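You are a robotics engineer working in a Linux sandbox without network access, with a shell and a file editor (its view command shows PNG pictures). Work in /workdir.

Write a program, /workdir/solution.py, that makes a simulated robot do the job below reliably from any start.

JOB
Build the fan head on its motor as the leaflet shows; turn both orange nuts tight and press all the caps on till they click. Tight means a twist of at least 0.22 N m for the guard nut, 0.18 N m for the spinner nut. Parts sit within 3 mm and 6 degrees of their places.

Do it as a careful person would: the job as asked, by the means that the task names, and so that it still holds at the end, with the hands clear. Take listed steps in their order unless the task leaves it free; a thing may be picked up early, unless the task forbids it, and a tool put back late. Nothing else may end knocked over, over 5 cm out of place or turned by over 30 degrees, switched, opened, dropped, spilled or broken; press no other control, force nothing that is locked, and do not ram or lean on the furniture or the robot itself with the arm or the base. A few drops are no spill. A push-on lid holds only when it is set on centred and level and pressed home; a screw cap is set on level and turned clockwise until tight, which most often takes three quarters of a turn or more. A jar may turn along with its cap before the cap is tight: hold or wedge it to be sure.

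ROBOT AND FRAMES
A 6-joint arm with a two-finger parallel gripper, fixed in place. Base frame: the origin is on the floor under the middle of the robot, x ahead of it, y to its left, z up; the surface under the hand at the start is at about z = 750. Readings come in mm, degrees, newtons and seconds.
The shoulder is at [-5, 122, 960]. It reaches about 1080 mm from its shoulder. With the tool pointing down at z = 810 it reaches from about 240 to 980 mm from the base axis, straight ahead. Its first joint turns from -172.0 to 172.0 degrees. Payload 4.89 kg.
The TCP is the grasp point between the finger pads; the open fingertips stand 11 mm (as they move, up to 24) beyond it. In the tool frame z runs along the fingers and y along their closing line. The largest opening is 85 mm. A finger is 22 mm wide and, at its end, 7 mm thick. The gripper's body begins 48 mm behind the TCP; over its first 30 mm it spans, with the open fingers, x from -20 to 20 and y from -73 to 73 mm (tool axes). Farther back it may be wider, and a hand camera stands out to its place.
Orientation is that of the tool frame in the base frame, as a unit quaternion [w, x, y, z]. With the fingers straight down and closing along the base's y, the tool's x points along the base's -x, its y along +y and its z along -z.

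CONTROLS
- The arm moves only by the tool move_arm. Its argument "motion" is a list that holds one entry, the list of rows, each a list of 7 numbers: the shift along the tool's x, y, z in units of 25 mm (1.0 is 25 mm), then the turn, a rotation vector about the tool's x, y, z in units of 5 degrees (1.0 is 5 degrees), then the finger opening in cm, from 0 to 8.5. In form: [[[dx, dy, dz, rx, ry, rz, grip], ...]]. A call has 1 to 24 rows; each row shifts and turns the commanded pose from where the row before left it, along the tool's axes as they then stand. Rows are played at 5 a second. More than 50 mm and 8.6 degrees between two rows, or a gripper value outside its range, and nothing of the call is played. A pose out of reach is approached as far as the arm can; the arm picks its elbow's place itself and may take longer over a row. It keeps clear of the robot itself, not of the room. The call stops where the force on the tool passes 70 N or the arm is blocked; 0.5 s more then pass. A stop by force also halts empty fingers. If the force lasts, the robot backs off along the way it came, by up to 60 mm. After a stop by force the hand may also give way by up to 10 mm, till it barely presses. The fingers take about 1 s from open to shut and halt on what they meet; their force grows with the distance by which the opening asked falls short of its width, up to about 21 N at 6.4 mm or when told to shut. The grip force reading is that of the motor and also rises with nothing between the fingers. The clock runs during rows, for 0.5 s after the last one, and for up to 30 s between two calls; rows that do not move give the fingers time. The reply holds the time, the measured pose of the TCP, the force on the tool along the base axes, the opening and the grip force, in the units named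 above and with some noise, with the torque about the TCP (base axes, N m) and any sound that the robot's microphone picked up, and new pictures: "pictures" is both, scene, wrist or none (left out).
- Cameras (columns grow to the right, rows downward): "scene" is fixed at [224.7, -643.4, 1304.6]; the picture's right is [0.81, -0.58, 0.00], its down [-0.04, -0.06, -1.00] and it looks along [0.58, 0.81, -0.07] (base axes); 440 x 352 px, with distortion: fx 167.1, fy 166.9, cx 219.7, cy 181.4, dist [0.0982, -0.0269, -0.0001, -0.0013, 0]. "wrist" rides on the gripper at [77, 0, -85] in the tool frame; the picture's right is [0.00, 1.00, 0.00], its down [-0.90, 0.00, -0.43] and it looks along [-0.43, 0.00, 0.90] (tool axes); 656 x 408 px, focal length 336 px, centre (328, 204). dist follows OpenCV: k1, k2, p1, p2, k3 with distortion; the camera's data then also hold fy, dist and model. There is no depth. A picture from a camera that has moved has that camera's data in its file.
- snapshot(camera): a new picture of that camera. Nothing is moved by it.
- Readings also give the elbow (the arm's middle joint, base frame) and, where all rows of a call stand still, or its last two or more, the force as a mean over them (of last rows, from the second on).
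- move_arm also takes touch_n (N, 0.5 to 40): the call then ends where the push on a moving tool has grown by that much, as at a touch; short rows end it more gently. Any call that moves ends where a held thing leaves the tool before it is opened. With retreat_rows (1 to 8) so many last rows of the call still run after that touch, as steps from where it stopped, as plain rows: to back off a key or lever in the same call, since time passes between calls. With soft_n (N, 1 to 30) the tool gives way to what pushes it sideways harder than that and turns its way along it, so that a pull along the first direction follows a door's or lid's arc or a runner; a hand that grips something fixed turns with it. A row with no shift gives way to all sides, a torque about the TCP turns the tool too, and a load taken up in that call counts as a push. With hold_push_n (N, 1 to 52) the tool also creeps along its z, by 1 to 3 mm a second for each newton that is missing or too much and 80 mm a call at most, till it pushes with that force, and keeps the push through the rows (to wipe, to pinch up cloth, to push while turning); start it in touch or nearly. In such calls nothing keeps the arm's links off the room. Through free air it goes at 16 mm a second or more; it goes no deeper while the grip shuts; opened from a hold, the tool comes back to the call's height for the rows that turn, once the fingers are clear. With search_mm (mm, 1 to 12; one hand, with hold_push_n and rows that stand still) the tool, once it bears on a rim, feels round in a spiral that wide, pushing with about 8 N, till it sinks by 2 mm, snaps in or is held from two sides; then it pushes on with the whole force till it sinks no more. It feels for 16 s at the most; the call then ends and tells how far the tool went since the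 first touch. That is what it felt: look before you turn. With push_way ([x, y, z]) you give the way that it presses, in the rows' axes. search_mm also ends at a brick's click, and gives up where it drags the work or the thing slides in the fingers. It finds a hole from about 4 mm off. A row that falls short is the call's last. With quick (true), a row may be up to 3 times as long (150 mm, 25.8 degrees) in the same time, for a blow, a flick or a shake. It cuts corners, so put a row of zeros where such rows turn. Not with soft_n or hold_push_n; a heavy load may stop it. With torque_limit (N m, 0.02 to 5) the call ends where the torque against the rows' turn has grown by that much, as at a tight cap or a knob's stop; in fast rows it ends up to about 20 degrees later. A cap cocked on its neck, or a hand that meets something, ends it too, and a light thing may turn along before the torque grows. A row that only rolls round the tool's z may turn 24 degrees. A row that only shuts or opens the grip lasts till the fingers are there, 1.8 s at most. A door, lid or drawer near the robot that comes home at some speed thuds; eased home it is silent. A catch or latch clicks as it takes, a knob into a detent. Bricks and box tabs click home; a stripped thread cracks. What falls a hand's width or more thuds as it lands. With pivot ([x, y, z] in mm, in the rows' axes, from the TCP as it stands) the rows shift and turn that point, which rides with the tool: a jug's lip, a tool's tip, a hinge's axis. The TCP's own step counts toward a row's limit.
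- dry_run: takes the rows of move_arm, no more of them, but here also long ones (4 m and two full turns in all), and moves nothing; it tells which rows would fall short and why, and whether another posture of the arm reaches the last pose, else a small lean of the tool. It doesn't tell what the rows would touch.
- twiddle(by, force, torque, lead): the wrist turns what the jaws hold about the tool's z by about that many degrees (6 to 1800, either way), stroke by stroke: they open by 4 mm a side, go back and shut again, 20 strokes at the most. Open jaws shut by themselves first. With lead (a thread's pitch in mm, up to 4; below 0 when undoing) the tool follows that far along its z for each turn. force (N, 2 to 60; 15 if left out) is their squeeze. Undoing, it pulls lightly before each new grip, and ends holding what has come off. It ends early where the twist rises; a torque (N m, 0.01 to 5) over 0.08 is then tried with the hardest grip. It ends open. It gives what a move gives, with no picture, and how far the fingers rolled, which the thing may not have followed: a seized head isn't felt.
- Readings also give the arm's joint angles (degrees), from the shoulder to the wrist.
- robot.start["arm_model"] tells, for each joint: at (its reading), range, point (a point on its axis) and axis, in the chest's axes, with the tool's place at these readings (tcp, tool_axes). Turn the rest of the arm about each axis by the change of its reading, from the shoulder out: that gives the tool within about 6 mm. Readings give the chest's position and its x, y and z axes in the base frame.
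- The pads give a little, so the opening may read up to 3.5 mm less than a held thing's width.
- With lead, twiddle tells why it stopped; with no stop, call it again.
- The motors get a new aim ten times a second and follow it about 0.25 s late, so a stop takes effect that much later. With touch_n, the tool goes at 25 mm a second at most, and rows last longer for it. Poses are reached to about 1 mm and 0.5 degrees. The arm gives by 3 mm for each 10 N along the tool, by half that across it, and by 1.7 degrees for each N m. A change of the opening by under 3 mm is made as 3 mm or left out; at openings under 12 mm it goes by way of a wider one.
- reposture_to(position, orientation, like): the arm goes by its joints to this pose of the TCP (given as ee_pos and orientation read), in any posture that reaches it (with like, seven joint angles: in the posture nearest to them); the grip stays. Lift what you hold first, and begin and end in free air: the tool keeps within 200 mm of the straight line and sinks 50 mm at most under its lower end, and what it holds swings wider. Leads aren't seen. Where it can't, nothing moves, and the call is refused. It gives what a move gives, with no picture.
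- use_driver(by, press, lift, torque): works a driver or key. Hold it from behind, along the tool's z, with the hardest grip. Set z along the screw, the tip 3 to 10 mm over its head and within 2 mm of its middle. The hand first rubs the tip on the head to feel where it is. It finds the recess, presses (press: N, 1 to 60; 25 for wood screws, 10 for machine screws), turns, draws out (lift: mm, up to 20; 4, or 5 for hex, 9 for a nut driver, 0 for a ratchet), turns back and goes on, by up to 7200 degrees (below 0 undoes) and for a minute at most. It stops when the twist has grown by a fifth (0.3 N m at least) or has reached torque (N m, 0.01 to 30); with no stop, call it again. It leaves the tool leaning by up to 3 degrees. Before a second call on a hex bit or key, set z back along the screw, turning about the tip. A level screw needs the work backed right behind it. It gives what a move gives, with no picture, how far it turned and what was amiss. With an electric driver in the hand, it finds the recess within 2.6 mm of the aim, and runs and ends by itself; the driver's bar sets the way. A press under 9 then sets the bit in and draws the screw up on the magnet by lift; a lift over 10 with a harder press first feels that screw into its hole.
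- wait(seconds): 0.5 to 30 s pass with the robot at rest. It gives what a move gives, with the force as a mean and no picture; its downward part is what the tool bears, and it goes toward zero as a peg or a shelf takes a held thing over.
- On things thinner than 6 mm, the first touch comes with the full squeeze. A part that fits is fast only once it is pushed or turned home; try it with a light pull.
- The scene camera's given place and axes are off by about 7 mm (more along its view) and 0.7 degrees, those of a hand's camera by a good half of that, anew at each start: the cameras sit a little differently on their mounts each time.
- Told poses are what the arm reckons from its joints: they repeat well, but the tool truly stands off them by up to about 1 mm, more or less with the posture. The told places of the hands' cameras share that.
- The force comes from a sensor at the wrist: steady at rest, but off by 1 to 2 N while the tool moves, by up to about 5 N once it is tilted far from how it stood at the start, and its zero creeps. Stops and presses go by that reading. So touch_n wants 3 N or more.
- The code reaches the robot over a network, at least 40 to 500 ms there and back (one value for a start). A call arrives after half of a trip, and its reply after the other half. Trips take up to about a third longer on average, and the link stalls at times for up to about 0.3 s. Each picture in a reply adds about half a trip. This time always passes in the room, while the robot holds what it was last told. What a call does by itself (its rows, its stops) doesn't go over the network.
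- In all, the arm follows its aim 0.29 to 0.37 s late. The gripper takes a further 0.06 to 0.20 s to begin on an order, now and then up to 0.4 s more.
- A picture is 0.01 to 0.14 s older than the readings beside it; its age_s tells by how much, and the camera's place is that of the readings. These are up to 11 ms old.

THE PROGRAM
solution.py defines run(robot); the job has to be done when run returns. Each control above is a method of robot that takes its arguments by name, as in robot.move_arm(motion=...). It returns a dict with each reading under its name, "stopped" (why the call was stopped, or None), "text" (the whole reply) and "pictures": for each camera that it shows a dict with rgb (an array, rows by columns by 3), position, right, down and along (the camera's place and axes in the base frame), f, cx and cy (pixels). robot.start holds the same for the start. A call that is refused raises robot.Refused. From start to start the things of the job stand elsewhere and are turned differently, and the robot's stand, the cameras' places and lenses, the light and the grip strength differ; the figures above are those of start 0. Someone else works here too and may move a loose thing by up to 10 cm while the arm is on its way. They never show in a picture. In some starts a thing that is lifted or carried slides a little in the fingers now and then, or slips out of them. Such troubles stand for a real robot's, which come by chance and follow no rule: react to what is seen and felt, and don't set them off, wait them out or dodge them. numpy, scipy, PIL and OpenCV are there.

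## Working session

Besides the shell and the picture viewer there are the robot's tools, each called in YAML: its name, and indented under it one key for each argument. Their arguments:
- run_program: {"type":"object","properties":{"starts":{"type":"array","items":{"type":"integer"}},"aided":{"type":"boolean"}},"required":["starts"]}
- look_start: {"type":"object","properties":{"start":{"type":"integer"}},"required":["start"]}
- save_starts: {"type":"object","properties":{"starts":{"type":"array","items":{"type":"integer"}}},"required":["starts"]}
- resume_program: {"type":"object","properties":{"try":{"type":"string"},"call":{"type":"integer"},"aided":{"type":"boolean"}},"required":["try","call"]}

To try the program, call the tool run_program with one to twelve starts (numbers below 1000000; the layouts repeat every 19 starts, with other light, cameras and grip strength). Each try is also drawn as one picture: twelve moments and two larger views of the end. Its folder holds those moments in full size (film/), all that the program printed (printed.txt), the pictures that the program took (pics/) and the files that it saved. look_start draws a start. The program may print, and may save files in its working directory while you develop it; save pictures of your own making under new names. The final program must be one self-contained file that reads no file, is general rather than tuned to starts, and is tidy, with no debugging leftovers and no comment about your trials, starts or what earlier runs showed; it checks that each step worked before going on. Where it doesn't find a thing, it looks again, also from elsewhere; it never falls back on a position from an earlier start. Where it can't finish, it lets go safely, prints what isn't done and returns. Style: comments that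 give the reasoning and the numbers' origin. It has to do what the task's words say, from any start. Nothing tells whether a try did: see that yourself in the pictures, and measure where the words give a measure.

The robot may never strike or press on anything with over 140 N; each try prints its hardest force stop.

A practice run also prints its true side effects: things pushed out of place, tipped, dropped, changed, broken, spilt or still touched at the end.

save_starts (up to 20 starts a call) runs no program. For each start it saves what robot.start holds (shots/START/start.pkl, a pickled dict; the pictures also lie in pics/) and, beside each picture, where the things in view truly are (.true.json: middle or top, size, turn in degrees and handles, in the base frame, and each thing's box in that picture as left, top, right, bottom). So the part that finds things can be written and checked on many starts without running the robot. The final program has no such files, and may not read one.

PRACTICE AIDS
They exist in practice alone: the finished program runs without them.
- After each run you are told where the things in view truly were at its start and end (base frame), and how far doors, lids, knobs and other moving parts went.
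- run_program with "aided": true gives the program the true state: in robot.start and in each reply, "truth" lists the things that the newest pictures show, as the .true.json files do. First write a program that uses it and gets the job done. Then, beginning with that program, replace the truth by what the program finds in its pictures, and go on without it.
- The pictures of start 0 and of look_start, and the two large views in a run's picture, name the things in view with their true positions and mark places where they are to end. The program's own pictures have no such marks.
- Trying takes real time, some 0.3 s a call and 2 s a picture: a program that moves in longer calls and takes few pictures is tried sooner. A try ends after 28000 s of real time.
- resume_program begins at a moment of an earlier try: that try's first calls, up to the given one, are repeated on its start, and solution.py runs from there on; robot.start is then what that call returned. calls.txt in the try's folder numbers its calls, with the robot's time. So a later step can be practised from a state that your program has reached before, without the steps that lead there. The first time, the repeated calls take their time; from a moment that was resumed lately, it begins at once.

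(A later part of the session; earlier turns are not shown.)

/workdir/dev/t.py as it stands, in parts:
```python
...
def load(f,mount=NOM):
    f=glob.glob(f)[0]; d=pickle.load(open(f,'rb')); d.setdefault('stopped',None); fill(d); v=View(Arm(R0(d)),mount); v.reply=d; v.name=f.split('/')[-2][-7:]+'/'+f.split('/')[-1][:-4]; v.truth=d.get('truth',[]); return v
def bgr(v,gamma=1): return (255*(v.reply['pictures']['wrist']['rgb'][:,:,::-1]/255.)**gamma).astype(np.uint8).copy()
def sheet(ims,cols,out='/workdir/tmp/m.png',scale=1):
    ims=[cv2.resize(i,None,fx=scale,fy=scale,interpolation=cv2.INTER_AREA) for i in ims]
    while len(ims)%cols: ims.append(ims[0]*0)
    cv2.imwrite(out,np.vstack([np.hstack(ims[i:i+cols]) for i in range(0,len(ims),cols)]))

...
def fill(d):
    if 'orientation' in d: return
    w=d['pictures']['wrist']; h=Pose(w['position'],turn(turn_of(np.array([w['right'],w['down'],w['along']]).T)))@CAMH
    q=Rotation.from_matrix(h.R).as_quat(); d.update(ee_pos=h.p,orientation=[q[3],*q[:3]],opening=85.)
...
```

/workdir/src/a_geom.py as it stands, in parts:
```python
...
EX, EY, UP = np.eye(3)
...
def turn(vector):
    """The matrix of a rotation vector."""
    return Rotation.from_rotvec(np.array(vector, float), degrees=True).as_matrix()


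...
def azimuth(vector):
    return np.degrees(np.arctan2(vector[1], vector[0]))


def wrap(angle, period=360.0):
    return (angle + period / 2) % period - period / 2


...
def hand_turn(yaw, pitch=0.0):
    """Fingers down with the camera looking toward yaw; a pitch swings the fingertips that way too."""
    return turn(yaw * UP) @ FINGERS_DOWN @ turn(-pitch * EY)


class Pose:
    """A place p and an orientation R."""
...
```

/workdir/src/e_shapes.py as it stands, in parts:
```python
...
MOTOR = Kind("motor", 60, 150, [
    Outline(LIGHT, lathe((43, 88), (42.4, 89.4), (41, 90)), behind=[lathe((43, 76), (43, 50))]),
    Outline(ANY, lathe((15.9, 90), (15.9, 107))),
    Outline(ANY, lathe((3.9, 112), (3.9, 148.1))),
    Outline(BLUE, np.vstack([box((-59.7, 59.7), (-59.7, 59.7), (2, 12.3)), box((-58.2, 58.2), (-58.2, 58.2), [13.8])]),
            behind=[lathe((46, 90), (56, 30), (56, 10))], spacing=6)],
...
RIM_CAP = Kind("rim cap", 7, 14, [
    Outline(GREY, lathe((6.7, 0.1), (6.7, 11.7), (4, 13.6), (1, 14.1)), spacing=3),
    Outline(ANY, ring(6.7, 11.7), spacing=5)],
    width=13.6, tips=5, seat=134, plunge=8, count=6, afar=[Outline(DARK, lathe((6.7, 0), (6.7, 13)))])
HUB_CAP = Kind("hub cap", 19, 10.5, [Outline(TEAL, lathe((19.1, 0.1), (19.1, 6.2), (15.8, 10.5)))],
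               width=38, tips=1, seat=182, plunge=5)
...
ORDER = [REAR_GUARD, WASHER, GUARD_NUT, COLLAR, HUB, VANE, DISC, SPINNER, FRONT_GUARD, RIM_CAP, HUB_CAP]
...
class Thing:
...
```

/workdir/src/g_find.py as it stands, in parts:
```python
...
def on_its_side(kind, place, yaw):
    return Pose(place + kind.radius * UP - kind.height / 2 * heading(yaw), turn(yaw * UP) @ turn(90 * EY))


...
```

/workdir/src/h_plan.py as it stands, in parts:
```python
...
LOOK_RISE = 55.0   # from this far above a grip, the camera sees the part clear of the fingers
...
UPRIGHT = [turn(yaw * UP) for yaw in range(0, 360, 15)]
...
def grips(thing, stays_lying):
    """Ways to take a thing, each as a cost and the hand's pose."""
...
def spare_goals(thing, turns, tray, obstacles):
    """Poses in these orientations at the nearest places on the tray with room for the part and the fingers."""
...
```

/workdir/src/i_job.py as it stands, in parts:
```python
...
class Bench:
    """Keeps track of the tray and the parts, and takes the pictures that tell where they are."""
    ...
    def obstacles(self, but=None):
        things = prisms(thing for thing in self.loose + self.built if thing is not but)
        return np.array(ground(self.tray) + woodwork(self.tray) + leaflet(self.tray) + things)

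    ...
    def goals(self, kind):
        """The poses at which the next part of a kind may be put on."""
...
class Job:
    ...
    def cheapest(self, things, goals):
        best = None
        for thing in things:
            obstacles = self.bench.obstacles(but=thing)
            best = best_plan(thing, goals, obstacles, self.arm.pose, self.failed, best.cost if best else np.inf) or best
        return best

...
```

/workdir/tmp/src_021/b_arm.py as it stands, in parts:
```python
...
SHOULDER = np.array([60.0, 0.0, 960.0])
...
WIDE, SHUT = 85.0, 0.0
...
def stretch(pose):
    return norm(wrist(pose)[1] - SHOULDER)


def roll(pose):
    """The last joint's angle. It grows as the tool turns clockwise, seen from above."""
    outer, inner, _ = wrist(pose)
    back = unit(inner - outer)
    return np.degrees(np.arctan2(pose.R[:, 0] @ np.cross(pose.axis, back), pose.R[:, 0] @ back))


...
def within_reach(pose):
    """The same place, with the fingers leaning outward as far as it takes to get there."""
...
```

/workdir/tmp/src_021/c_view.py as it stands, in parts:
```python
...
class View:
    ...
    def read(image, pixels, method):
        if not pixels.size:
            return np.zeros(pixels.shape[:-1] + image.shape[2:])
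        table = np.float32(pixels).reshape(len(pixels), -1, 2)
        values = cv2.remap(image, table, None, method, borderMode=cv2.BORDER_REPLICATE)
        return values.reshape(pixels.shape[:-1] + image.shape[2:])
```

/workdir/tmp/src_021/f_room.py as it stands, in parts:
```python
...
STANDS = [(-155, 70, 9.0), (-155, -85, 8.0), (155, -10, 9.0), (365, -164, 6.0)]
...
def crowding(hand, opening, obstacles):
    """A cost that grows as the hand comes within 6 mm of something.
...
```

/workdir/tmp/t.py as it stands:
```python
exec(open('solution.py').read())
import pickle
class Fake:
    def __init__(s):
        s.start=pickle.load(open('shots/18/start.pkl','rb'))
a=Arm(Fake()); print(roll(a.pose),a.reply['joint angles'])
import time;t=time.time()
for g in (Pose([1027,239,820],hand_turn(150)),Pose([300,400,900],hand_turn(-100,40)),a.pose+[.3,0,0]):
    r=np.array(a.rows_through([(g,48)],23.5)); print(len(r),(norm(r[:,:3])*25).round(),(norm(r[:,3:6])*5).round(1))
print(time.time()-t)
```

```bash
cd /workdir; cat dev/t.py; cat > dev/pics.py <<'E'
"""pics.py RUN [first last]: list the pictures; pics.py RUN COLS SCALE i j k...: sheet by index"""
import sys,glob,json,cv2,numpy as np
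run=sys.argv[1]; P=sorted(glob.glob(f'/workdir/runs/{run}/pics/*_wrist.png'),key=lambda p:int(p.split('/')[-1].split('_')[0]))
if len(sys.argv)<=4:
    a,b=(int(sys.argv[2]),int(sys.argv[3])) if len(sys.argv)==4 else (0,999)
    for i,p in list(enumerate(P))[a:b]:
        j=json.load(open(p[:-3]+'json')); print(i,p.split('/')[-1][:4],np.round(j['position']).astype(int).tolist(),np.round(j['along'],1).tolist(),end=' | ' if i%2==0 else '\n')
else:
    cols,sc=int(sys.argv[2]),float(sys.argv[3]); ims=[]
    for a in sys.argv[4:]:
        im=cv2.imread(P[int(a)]); im=(255*(im/255.)**.75).astype(np.uint8); cv2.putText(im,a,(4,22),0,.8,(0,255,255),2); ims.append(cv2.resize(im,None,fx=sc,fy=sc,interpolation=cv2.INTER_AREA if sc<1 else cv2.INTER_CUBIC))
    while len(ims)%cols: ims.append(ims[0]*0)
    cv2.imwrite('/workdir/tmp/m.png',np.vstack([np.hstack(ims[i:i+cols]) for i in range(0,len(ims),cols)]))
E
python dev/pics.py 026_start208 40 90
```

```text
import sys,glob,pickle,os,time,json
for f in sorted(glob.glob('/workdir/src/*.py')): exec(compile(open(f).read(),f,'exec'))
np.set_printoptions(suppress=True,precision=2,linewidth=170)
class R0:
    def __init__(s,d): s.start=d
def P6(x): return Pose().nudged(np.array(x,float))
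NOM=Pose([77,0,-85],np.array([[0,-np.cos(.445),-np.sin(.445)],[1,0,0],[0,-np.sin(.445),np.cos(.445)]]))
M0=NOM@P6([.5,3.5,.4,.44,-.1,-.08])
def load(f,mount=NOM):
    f=glob.glob(f)[0]; d=pickle.load(open(f,'rb')); d.setdefault('stopped',None); fill(d); v=View(Arm(R0(d)),mount); v.reply=d; v.name=f.split('/')[-2][-7:]+'/'+f.split('/')[-1][:-4]; v.truth=d.get('truth',[]); return v
def bgr(v,gamma=1): return (255*(v.reply['pictures']['wrist']['rgb'][:,:,::-1]/255.)**gamma).astype(np.uint8).copy()
def sheet(ims,cols,out='/workdir/tmp/m.png',scale=1):
    ims=[cv2.resize(i,None,fx=scale,fy=scale,interpolation=cv2.INTER_AREA) for i in ims]
    while len(ims)%cols: ims.append(ims[0]*0)
    cv2.imwrite(out,np.vstack([np.hstack(ims[i:i+cols]) for i in range(0,len(ims),cols)]))

if os.path.exists('/workdir/tmp/m.png'): os.remove('/workdir/tmp/m.png')
def fill(d):
    if 'orientation' in d: return
    w=d['pictures']['wrist']; h=Pose(w['position'],turn(turn_of(np.array([w['right'],w['down'],w['along']]).T)))@CAMH
    q=Rotation.from_matrix(h.R).as_quat(); d.update(ee_pos=h.p,orientation=[q[3],*q[:3]],opening=85.)
CAMH=NOM.inverse()
def draw(v,items,gamma=.7,s=1,crop=None):
    im=bgr(v,gamma); o=np.zeros(2)
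    if crop:
        c=v.project(items[0][1].p if len(crop)<3 else items[0][1](crop[2])); o=np.clip((c-np.array(crop[:2])/2).round(),0,[656-crop[0],408-crop[1]]).astype(int); im=im[o[1]:o[1]+crop[1],o[0]:o[0]+crop[0]]
    im=cv2.resize(im,None,fx=s,fy=s,interpolation=cv2.INTER_CUBIC)
    for sh,p in items:
        e=Edges(sh,v,v.camera.inverse()@p,4)
        if not len(e.points): continue
        m,st=e.nearest(1)
        for q,mm,ss in zip(e.pixels,m,st):
            cv2.circle(im,tuple(int(t) for t in (((q-o+.5)*s-.5)*8).round()),6,(0,255,0) if abs(mm)<.9 and ss>.45 else (0,0,255),-1,cv2.LINE_AA,3)
    cv2.putText(im,v.name,(2,10),0,.35,(0,255,255)); return im
KINDS={k.name:k for k in PARTS+[MOTOR]}
def up_(p): return Pose(p[0],np.array(p[1]))
def ut(t): return Thing(KINDS[t[0]],up_(t[1]),t[2])
class Run:
    def __init__(s,name):
        s.dir=glob.glob(f'/workdir/runs/{name}')[0]; s.name=s.dir.split('/')[-1]; s.log=pickle.load(open(s.dir+'/log.pk','rb')); s.mount=up_(s.log['mount']); s.tray=up_(s.log['tray'])
        key=lambda j:(*np.round(j['position'],1),*np.round(j['along'],4),j.get('age_s'))
        F={key(json.load(open(f))):f[:-4]+'png' for f in glob.glob(s.dir+'/pics/*_wrist.json')}
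        s.pics={n:F[key(d['pictures']['wrist'])] for n,d in s.log['calls'].items() if 'pictures' in d and key(d['pictures']['wrist']) in F}
    def reply(s,n):
        d=dict(s.log['calls'][n])
        if 'pictures' in d: d['pictures']={'wrist':dict(d['pictures']['wrist'],rgb=cv2.imread(s.pics[n])[:,:,::-1])}
        return d
    def view(s,n):
        d=s.reply(n); v=View(Arm(R0(d)),s.mount); v.reply=d; v.name=f'{s.name}/{n}'; v.truth=d.get('truth',[]); return v
    def state(s,n):
        st=s.log['states'][max(k for k in s.log['states'] if k<=n)]; return [ut(t) for t in st['loose']],[ut(t) for t in st['built']]
40 165_ [823, 395, 1014] [-0.1, 0.5, -0.9] | 41 175_ [814, 404, 1055] [-0.0, 0.5, -0.9]
42 176_ [564, 390, 1072] [0.3, 0.3, -0.9] | 43 177_ [619, 272, 948] [0.3, 0.3, -0.9]
44 184_ [763, 526, 1004] [0.4, -0.5, -0.8] | 45 196_ [770, 506, 1057] [0.3, -0.3, -0.9]
46 197_ [615, 339, 1074] [0.3, 0.3, -0.9] | 47 198_ [679, 233, 958] [0.2, 0.2, -1.0]
48 205_ [874, 453, 1018] [-0.4, 0.1, -0.9] | 49 214_ [867, 451, 1058] [-0.4, 0.1, -0.9]
50 215_ [665, 288, 1074] [0.3, 0.3, -0.9] | 51 216_ [743, 196, 961] [0.1, 0.1, -1.0]
52 223_ [846, 518, 1019] [-0.2, -0.4, -0.9] | 53 232_ [832, 527, 1024] [-0.2, -0.4, -0.9]
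54 240_ [832, 528, 1028] [-0.1, -0.4, -0.9] | 55 252_ [835, 514, 1072] [-0.2, -0.4, -0.9]
56 253_ [724, 571, 1074] [-0.2, -0.4, -0.9] | 57 254_ [901, 330, 1076] [-0.2, 0.4, -0.9]
58 255_ [657, 391, 1075] [0.4, 0.2, -0.9] | 59 256_ [782, 599, 1080] [0.1, -0.3, -0.9]
60 257_ [901, 329, 1074] [-0.2, 0.4, -0.9] | 61 258_ [656, 390, 1074] [0.4, 0.2, -0.9]
62 259_ [784, 599, 1080] [0.1, -0.3, -0.9] | 63 260_ [398, 514, 1138] [0.3, 0.3, -0.9]
64 262_ [556, 361, 1139] [0.3, 0.3, -0.9] | 65 263_ [711, 207, 1140] [0.3, 0.3, -0.9]
66 264_ [860, 51, 1132] [0.4, 0.3, -0.9] | 67 265_ [938, 433, 1087] [-0.2, 0.1, -1.0]
68 266_ [742, 305, 1074] [0.2, 0.4, -0.9] | 69 267_ [685, 555, 1075] [0.3, -0.3, -0.9]
70 268_ [863, 299, 1126] [0.5, -0.2, -0.8] | 71 269_ [727, 462, 1139] [0.3, -0.3, -0.9]
72 270_ [571, 615, 1139] [0.3, -0.3, -0.9] | 73 271_ [414, 769, 1138] [0.3, -0.3, -0.9]
74 273_ [853, -11, 1072] [0.4, -0.1, -0.9] | 75 274_ [841, 113, 961] [0.3, -0.1, -1.0]
76 280_ [862, 51, 1133] [0.4, 0.3, -0.9] | 77 281_ [712, 208, 1139] [0.3, 0.3, -0.9]
78 282_ [554, 362, 1139] [0.3, 0.3, -0.9] | 79 283_ [398, 516, 1140] [0.3, 0.3, -0.9]
80 284_ [795, 294, 1074] [0.0, 0.4, -0.9] | 81 286_ [657, 510, 1074] [0.4, -0.2, -0.9]
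82 287_ [884, 550, 1092] [-0.1, -0.2, -1.0] | 83 288_ [462, 503, 1138] [0.3, 0.3, -0.9]
84 289_ [618, 348, 1139] [0.3, 0.3, -0.9] | 85 290_ [777, 194, 1140] [0.3, 0.3, -0.9]
86 291_ [908, 36, 1116] [0.6, 0.3, -0.7] | 87 292_ [900, 331, 1075] [-0.2, 0.4, -0.9]
88 293_ [657, 390, 1074] [0.4, 0.2, -0.9] | 89 294_ [784, 599, 1080] [0.1, -0.3, -0.9]
```

```bash
cd /workdir && python dev/pics.py 026_start208 3 0.75 49 51 52 53 54 55 56 57 58 59 61 67
```

```text
(no output)
```

View /workdir/tmp/m.png

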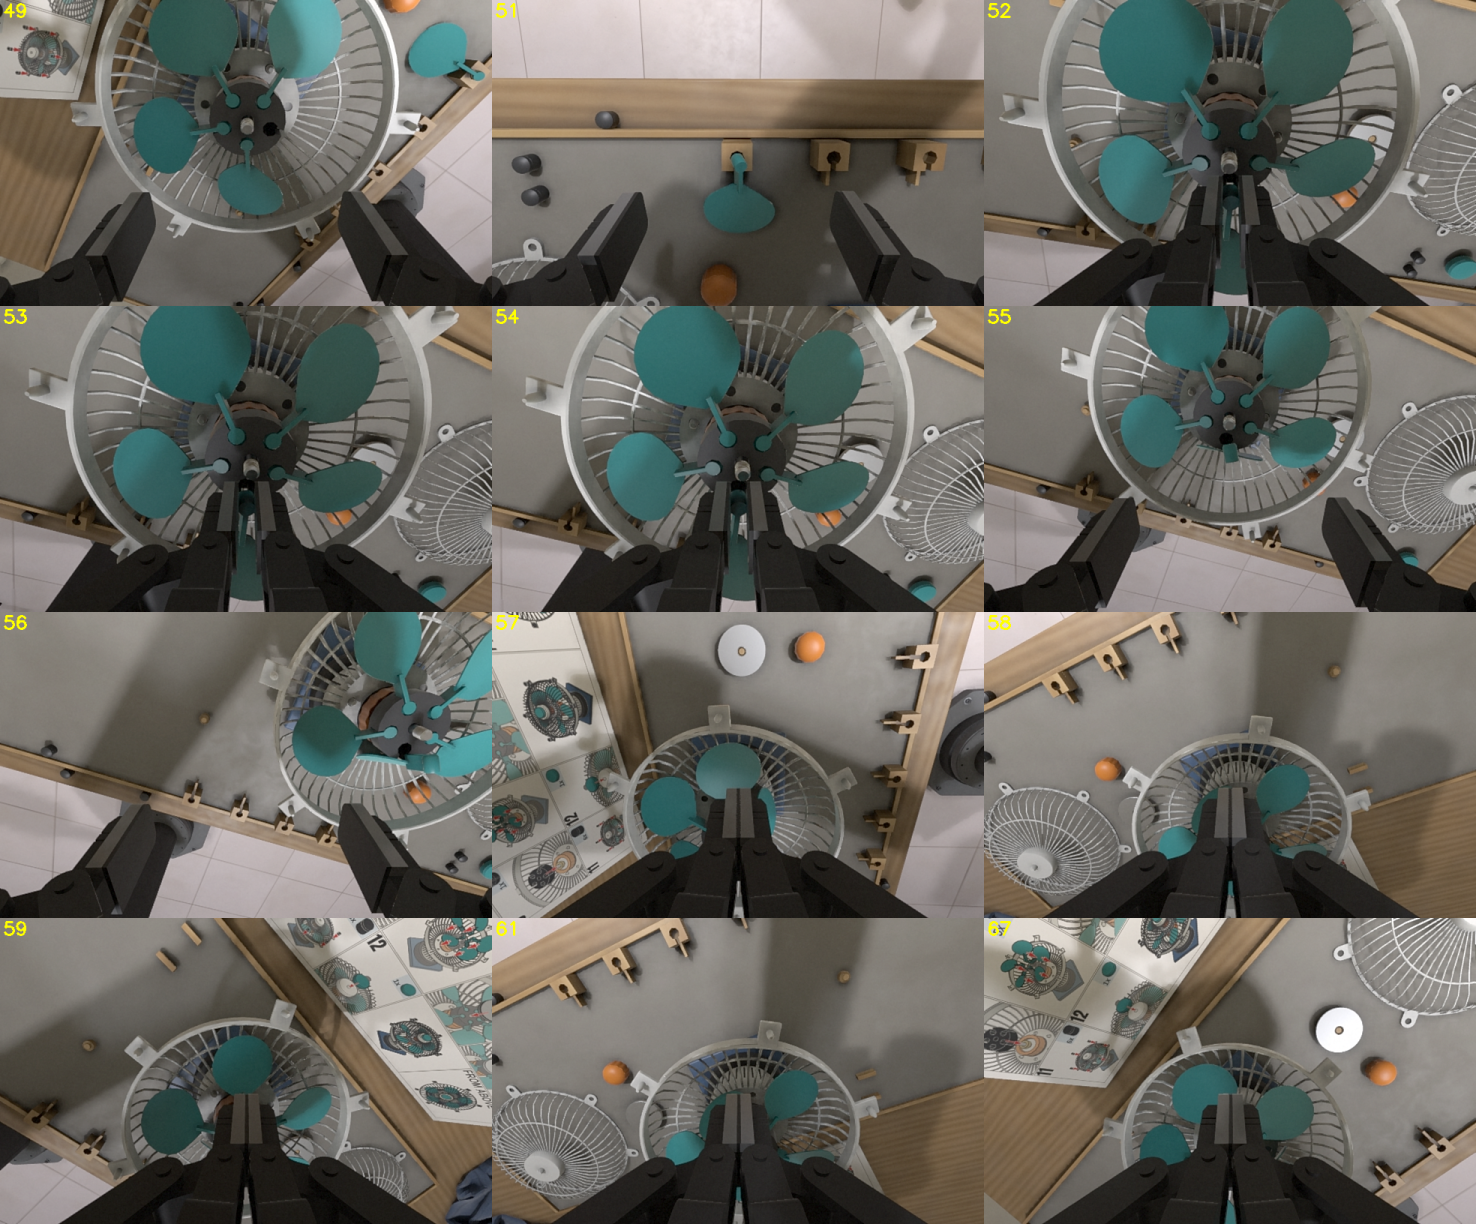

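```bash
cd /workdir && cat > dev/crop.py <<'E'
"""crop.py RUN COLS SCALE x y w h i j k..."""
import sys,glob,json,cv2,numpy as np
run=sys.argv[1]; P=sorted(glob.glob(f'/workdir/runs/{run}/pics/*_wrist.png'),key=lambda p:int(p.split('/')[-1].split('_')[0]))
cols,sc=int(sys.argv[2]),float(sys.argv[3]); x,y,w,h=map(int,sys.argv[4:8]); ims=[]
for a in sys.argv[8:]:
    im=cv2.imread(P[int(a)])[y:y+h,x:x+w]; im=(255*(im/255.)**.55).astype(np.uint8); im=cv2.resize(im,None,fx=sc,fy=sc,interpolation=cv2.INTER_CUBIC); cv2.putText(im,a,(4,22),0,.8,(0,255,255),2); ims.append(im)
while len(ims)%cols: ims.append(ims[0]*0)
cv2.imwrite('/workdir/tmp/m.png',np.vstack([np.hstack(ims[i:i+cols]) for i in range(0,len(ims),cols)]))
E
python dev/crop.py 026_start208 3 2.5 238 140 180 268 48 51 52 53 54 55; python dev/pics.py 026_start208 30 56; sed -n 170,218p runs/026_start208/calls.txt | awk '{printf "%s:%s ",$1,$2}'
```

```text
30 129_ [846, 63, 1074] [-0.3, 0.3, -0.9] | 31 130_ [923, 154, 929] [-0.2, 0.2, -0.9]
32 136_ [866, 427, 1041] [-0.3, 0.2, -0.9] | 33 141_ [865, 428, 1053] [-0.3, 0.2, -0.9]
34 142_ [514, 436, 1074] [0.3, 0.3, -0.9] | 35 143_ [579, 327, 953] [0.2, 0.2, -0.9]
36 150_ [748, 433, 1011] [0.4, 0.2, -0.9] | 37 156_ [751, 431, 1048] [0.5, 0.3, -0.8]
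38 157_ [465, 485, 1075] [0.3, 0.3, -0.9] | 39 158_ [528, 376, 954] [0.2, 0.2, -0.9]
40 165_ [823, 395, 1014] [-0.1, 0.5, -0.9] | 41 175_ [814, 404, 1055] [-0.0, 0.5, -0.9]
42 176_ [564, 390, 1072] [0.3, 0.3, -0.9] | 43 177_ [619, 272, 948] [0.3, 0.3, -0.9]
44 184_ [763, 526, 1004] [0.4, -0.5, -0.8] | 45 196_ [770, 506, 1057] [0.3, -0.3, -0.9]
46 197_ [615, 339, 1074] [0.3, 0.3, -0.9] | 47 198_ [679, 233, 958] [0.2, 0.2, -1.0]
48 205_ [874, 453, 1018] [-0.4, 0.1, -0.9] | 49 214_ [867, 451, 1058] [-0.4, 0.1, -0.9]
50 215_ [665, 288, 1074] [0.3, 0.3, -0.9] | 51 216_ [743, 196, 961] [0.1, 0.1, -1.0]
52 223_ [846, 518, 1019] [-0.2, -0.4, -0.9] | 53 232_ [832, 527, 1024] [-0.2, -0.4, -0.9]
54 240_ [832, 528, 1028] [-0.1, -0.4, -0.9] | 55 252_ [835, 514, 1072] [-0.2, -0.4, -0.9]
170:515.3 171:520.4 172:521.7 173:523.6 174:524.7 175:525.6 176:527.5 177:528.8 178:530.8 179:533.5 180:537.0 181:540.6 182:543.4 183:546.6 184:549.1 185:550.7 186:552.0 187:557.5 188:562.0 189:563.7 190:564.7 191:565.8 192:566.7 193:567.8 194:568.9 195:575.6 196:577.0 197:578.2 198:579.6 199:580.7 200:581.6 201:583.2 202:584.4 203:589.7 204:591.2 205:592.4 206:594.1 207:595.2 208:596.1 209:597.7 210:598.8 211:604.6 212:605.7 213:608.2 214:609.9 215:613.6 216:615.7 217:619.9 218:622.6 
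```

View /workdir/tmp/m.png

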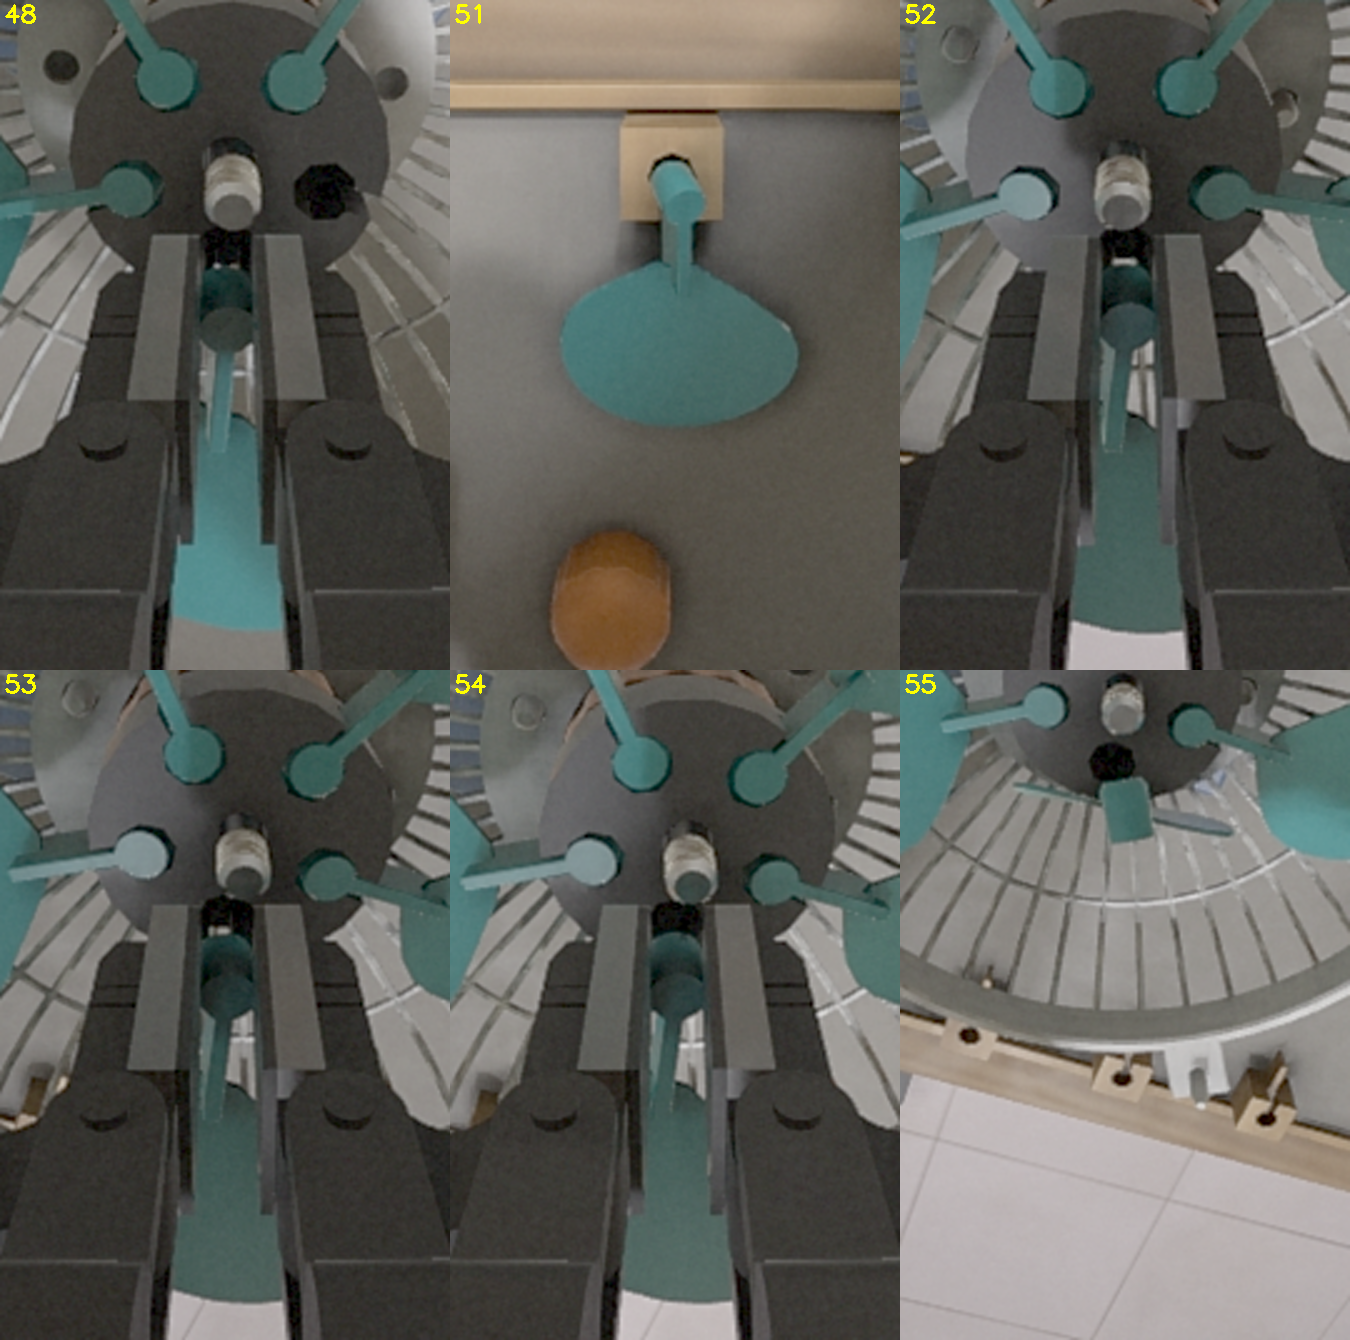

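```bash
cd /workdir && python dev/pics.py 026_start209 60 175 | sed 's/, /,/g'
```

```text
60 293_ [690,344,1125] [-0.2,0.4,-0.9] | 61 294_ [765,89,1083] [0.0,0.4,-0.9]
62 295_ [886,89,960] [0.0,0.4,-0.9] | 63 300_ [706,326,1088] [-0.2,0.4,-0.9]
64 305_ [705,326,1096] [-0.2,0.4,-0.9] | 65 306_ [600,267,1085] [-0.2,0.4,-0.9]
66 307_ [687,-57,1110] [0.4,-0.0,-0.9] | 67 308_ [695,64,927] [0.4,-0.0,-0.9]
68 313_ [708,403,1027] [0.4,0.1,-0.9] | 69 320_ [706,402,1062] [0.4,0.1,-0.9]
70 321_ [568,100,1110] [0.3,0.3,-0.9] | 71 322_ [658,20,927] [0.3,0.3,-0.9]
72 327_ [679,432,1026] [0.1,0.4,-0.9] | 73 334_ [678,429,1062] [0.1,0.4,-0.9]
74 335_ [498,132,1112] [0.3,0.3,-0.9] | 75 336_ [579,42,919] [0.3,0.3,-0.9]
76 341_ [804,253,1026] [-0.3,0.3,-0.9] | 77 348_ [802,255,1062] [-0.3,0.3,-0.9]
78 349_ [124,511,1112] [0.3,0.3,-0.9] | 79 350_ [205,422,919] [0.3,0.3,-0.9]
80 356_ [259,451,1139] [0.3,0.3,-0.9] | 81 357_ [412,294,1140] [0.3,0.3,-0.9]
82 358_ [567,137,1140] [0.3,0.3,-0.9] | 83 360_ [720,-19,1140] [0.3,0.3,-0.9]
84 361_ [429,305,1111] [0.2,0.4,-0.9] | 85 362_ [327,370,927] [0.2,0.4,-0.9]
86 368_ [595,408,1110] [-0.4,0.2,-0.9] | 87 369_ [339,393,1110] [0.3,0.3,-0.9]
88 370_ [411,638,1110] [0.1,-0.4,-0.9] | 89 371_ [187,446,1112] [0.3,0.3,-0.9]
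90 372_ [267,358,918] [0.3,0.3,-0.9] | 91 379_ [533,531,1024] [0.3,-0.3,-0.9]
92 385_ [534,530,1062] [0.3,-0.3,-0.9] | 93 386_ [60,511,1112] [0.3,-0.3,-0.9]
94 387_ [150,588,917] [0.3,-0.3,-0.9] | 95 394_ [656,352,1026] [-0.1,-0.4,-0.9]
96 400_ [658,356,1074] [-0.1,-0.4,-0.9] | 97 401_ [502,336,1111] [0.3,0.3,-0.9]
98 402_ [428,429,924] [0.3,0.3,-0.9] | 99 407_ [396,438,810] [0.8,0.5,-0.3]
100 412_ [504,362,1111] [0.4,0.2,-0.9] | 101 414_ [446,466,925] [0.4,0.2,-0.9]
102 415_ [410,428,874] [0.6,0.4,-0.7] | 103 420_ [455,553,895] [0.3,-0.3,-0.9]
104 425_ [373,467,1110] [0.3,-0.3,-0.9] | 105 426_ [455,554,924] [0.3,-0.3,-0.9]
106 427_ [418,586,875] [0.5,-0.5,-0.7] | 107 432_ [456,554,894] [0.3,-0.3,-0.9]
108 438_ [374,465,1111] [0.3,-0.3,-0.9] | 109 439_ [455,555,924] [0.3,-0.3,-0.9]
110 445_ [541,362,1110] [0.3,0.3,-0.9] | 111 446_ [454,444,926] [0.3,0.3,-0.9]
112 447_ [415,578,874] [0.6,-0.4,-0.7] | 113 452_ [455,554,895] [0.3,-0.3,-0.9]
114 458_ [372,466,1110] [0.3,-0.3,-0.9] | 115 459_ [455,554,924] [0.3,-0.3,-0.9]
116 460_ [416,585,874] [0.5,-0.5,-0.7] | 117 465_ [455,554,894] [0.3,-0.3,-0.9]
118 470_ [373,463,1110] [0.3,-0.3,-0.9] | 119 471_ [456,552,925] [0.3,-0.3,-0.9]
120 472_ [420,588,874] [0.5,-0.5,-0.7] | 121 477_ [466,564,894] [0.3,-0.3,-0.9]
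122 483_ [386,474,1112] [0.3,-0.3,-0.9] | 123 484_ [466,564,924] [0.3,-0.3,-0.9]
124 485_ [433,599,875] [0.5,-0.5,-0.7] | 125 490_ [456,574,895] [0.3,-0.3,-0.9]
126 495_ [375,486,1111] [0.3,-0.3,-0.9] | 127 496_ [456,573,924] [0.3,-0.3,-0.9]
128 497_ [421,609,874] [0.5,-0.5,-0.7] | 129 502_ [444,584,895] [0.3,-0.3,-0.9]
130 507_ [365,495,1111] [0.3,-0.3,-0.9] | 131 509_ [444,583,924] [0.3,-0.3,-0.9]
132 510_ [408,614,874] [0.5,-0.5,-0.7] | 133 515_ [443,583,894] [0.3,-0.3,-0.9]
134 520_ [366,490,1111] [0.3,-0.3,-0.9] | 135 521_ [442,583,924] [0.3,-0.3,-0.9]
136 522_ [409,618,875] [0.5,-0.5,-0.7] | 137 527_ [432,594,894] [0.3,-0.3,-0.9]
138 532_ [354,502,1110] [0.3,-0.3,-0.9] | 139 533_ [432,593,925] [0.3,-0.3,-0.9]
140 534_ [394,625,873] [0.6,-0.5,-0.7] | 141 540_ [422,603,894] [0.3,-0.3,-0.9]
142 545_ [344,510,1110] [0.3,-0.3,-0.9] | 143 546_ [421,604,925] [0.3,-0.3,-0.9]
144 547_ [389,639,874] [0.5,-0.5,-0.7] | 145 552_ [421,602,894] [0.3,-0.3,-0.9]
146 557_ [345,508,1110] [0.3,-0.3,-0.9] | 147 558_ [421,602,924] [0.3,-0.3,-0.9]
148 564_ [360,478,1110] [0.0,0.4,-0.9] | 149 566_ [480,474,927] [-0.0,0.4,-0.9]
150 567_ [381,627,876] [0.6,-0.4,-0.7] | 151 572_ [430,591,894] [0.3,-0.3,-0.9]
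152 577_ [357,498,1110] [0.3,-0.3,-0.9] | 153 578_ [429,592,924] [0.3,-0.3,-0.9]
154 579_ [395,628,875] [0.5,-0.5,-0.7] | 155 584_ [421,603,894] [0.3,-0.3,-0.9]
156 589_ [346,508,1110] [0.3,-0.3,-0.9] | 157 590_ [420,604,924] [0.3,-0.3,-0.9]
158 591_ [394,645,875] [0.5,-0.5,-0.7] | 159 597_ [409,613,894] [0.3,-0.3,-0.9]
160 602_ [336,519,1111] [0.3,-0.3,-0.9] | 161 603_ [409,613,925] [0.3,-0.3,-0.9]
162 604_ [381,654,874] [0.5,-0.5,-0.7] | 163 609_ [398,621,894] [0.4,-0.2,-0.9]
```

```bash
cd /workdir && python dev/pics.py 026_start209 4 0.58 79 84 85 86 90 94 95 96 98 99 101 102 103 105 106 107
```

```text
(no output)
```

View /workdir/tmp/m.png

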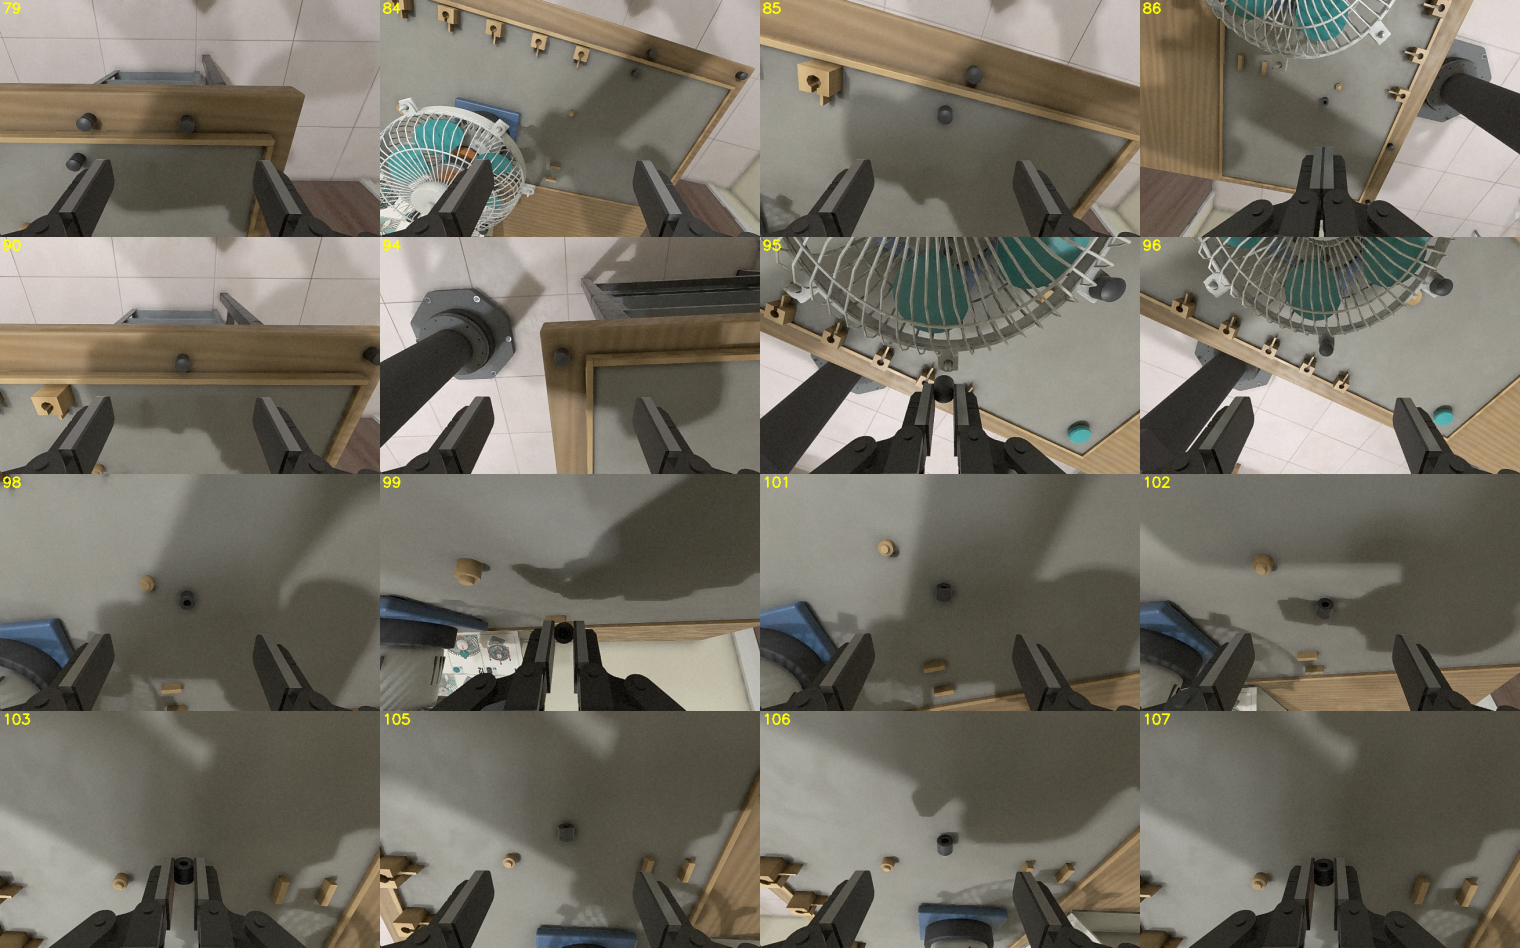

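```bash
cd /workdir && cat dev/tall.py | head -40; cat > dev/t209.py <<'E'
exec(open('/workdir/dev/t.py').read())
class A: pose=Pose((450,550,850),hand_turn(135))
def world(x,y,ncaps=5):
    b=Bench.__new__(Bench); b.arm=A; b.tray=Pose((x,y,758),turn(-45*UP)); b.loose=[]; b.mistaken=[]; b.built=[Thing(MOTOR,b.tray)]
    for k in ORDER[:-1]:
        for i in range(k.count if k is not RIM_CAP else ncaps): b.built.append(Thing(k,b.goals(k)[0]))
    b.loose=[Thing(HUB_CAP,b.tray@Pose(STANDS[3]))]
    j=Job.__new__(Job); j.arm=A; j.bench=b; j.failed=[]; return j,b
if __name__=='__main__':
  j,b=world(668,392)
  print(b.goals(RIM_CAP)[0].p)
  for place in [(460,578),(475,490)]:
    for yaw in range(0,360,30):
        t=Thing(RIM_CAP,on_its_side(RIM_CAP,np.array([*place,758.]),yaw)); b.loose=b.loose[:1]+[t]; ob=b.obstacles(but=t)
        d=j.cheapest([t],b.goals(RIM_CAP)); u=j.cheapest([t],spare_goals(t,UPRIGHT,b.tray,ob))
        print(place,yaw,round(wrap(yaw-azimuth(t.middle-SHOULDER))),d and round(d.cost,1),u and round(u.cost,1),[(round(roll(h)),round(stretch(h)),round(crowding(h,25,ob),1),round(crowding(within_reach(h+LOOK_RISE*UP),WIDE,ob),1)) for c,h in grips(t,False)])
E
python dev/t209.py
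```

```text
__name__='x'
exec(open('/workdir/dev/tch.py').read())
for d in sorted(glob.glob('/workdir/runs/021_*')):
    r=Run(d.split('/')[-1]); out=[]
    for n in sorted(r.log['states']):
        if n not in r.pics: continue
        j=job(r,n); kind=j.left_to_do()[0]; things=[t for t in j.bench.loose if t.kind is kind]
        if not things: continue
        p=j.choose(things,j.bench.goals(kind),CRAMPED)
        if not p or p.aside or p.cost>10: out.append((n,kind.name,p and round(float(p.cost),1),p and p.aside))
    print(r.name,out,flush=True)
[560.49 363.19 892.  ]
(460, 578) 0 -55 6.9 6.9 [(27, 746, np.float64(0.0), 0.0), (21, 780, np.float64(0.1), 0.0), (15, 813, inf, 0.0)]
(460, 578) 30 -25 8.7 8.3 [(8, 803, np.float64(0.0), 0.0), (6, 844, inf, 0.0), (5, 881, inf, 0.0)]
(460, 578) 60 5 None None [(-9, 816, np.float64(0.0), 0.0), (-7, 859, np.float64(0.1), 0.0), (-5, 898, np.float64(0.3), 0.0)]
(460, 578) 90 35 8.6 8.1 [(-28, 784, np.float64(0.0), 0.0), (-22, 823, np.float64(0.1), 0.0), (-16, 860, np.float64(0.3), 0.0)]
(460, 578) 120 65 6.8 6.5 [(-54, 710, np.float64(0.0), 0.0), (-45, 737, np.float64(0.1), 0.0), (-35, 767, np.float64(0.3), 0.0)]
(460, 578) 150 95 6.8 6.3 [(-91, 614, np.float64(0.0), 0.0), (-87, 621, np.float64(0.1), 0.0), (-81, 630, np.float64(0.3), 0.0)]
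(460, 578) 180 125 7.2 6.5 [(-133, 535, np.float64(0.0), 0.0), (-136, 538, np.float64(0.1), 0.0), (-142, 553, np.float64(1.0), 0.0)]
(460, 578) 210 155 None None [(-166, 480, np.float64(0.0), 0.0), (-168, 476, np.float64(0.1), 0.0), (-171, 485, inf, 0.0)]
(460, 578) 240 -175 10.2 9.1 [(165, 457, np.float64(0.0), 0.0), (167, 449, np.float64(0.1), 0.0), (169, 455, inf, 0.0)]
(460, 578) 270 -145 8.0 7.4 [(130, 480, np.float64(0.0), 0.0), (133, 471, np.float64(0.1), 0.0), (139, 478, np.float64(3.9), 0.0)]
(460, 578) 300 -115 None None [(88, 549, inf, 0.0), (83, 545, inf, inf), (75, 547, inf, inf)]
(460, 578) 330 -85 None None [(52, 653, inf, 0.0), (43, 673, inf, inf), (33, 696, inf, inf)]
(475, 490) 0 -50 None None [(22, 701, inf, inf), (17, 736, inf, inf), (12, 771, inf, inf)]
(475, 490) 30 -20 8.7 8.3 [(4, 749, np.float64(0.0), 0.0), (3, 790, np.float64(0.1), np.float64(10.3)), (2, 828, inf, inf)]
(475, 490) 60 10 6.8 6.7 [(-12, 753, np.float64(0.0), 0.0), (-10, 796, np.float64(0.1), 0.0), (-7, 834, np.float64(21.9), 0.0)]
(475, 490) 90 40 6.8 6.6 [(-32, 713, np.float64(0.0), 0.0), (-26, 751, np.float64(0.1), 0.0), (-19, 787, np.float64(0.3), 0.0)]
(475, 490) 120 70 6.8 6.5 [(-59, 633, np.float64(0.0), 0.0), (-51, 658, np.float64(0.1), 0.0), (-40, 686, np.float64(0.3), 0.0)]
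(475, 490) 150 100 6.8 6.4 [(-99, 539, np.float64(0.0), 0.0), (-96, 545, np.float64(0.1), 0.0), (-92, 553, np.float64(0.3), 0.0)]
(475, 490) 180 130 7.3 6.8 [(-140, 465, np.float64(0.0), 0.0), (-143, 469, np.float64(0.1), 0.0), (-149, 486, np.float64(5.3), 0.0)]
(475, 490) 210 160 None None [(-172, 414, np.float64(0.0), 0.0), (-173, 410, np.float64(0.1), 0.0), (-175, 421, inf, 0.0)]
(475, 490) 240 -170 8.3 7.5 [(157, 398, np.float64(0.0), 0.0), (159, 391, np.float64(0.1), 0.0), (163, 400, inf, 0.0)]
(475, 490) 270 -140 7.9 7.3 [(119, 429, np.float64(0.0), 0.0), (120, 419, np.float64(0.1), 0.0), (123, 422, np.float64(2.9), 0.0)]
(475, 490) 300 -110 None None [(77, 510, inf, np.float64(27.8)), (69, 512, inf, inf), (58, 521, inf, inf)]
(475, 490) 330 -80 None None [(44, 615, inf, inf), (36, 639, inf, inf), (27, 666, inf, inf)]
```

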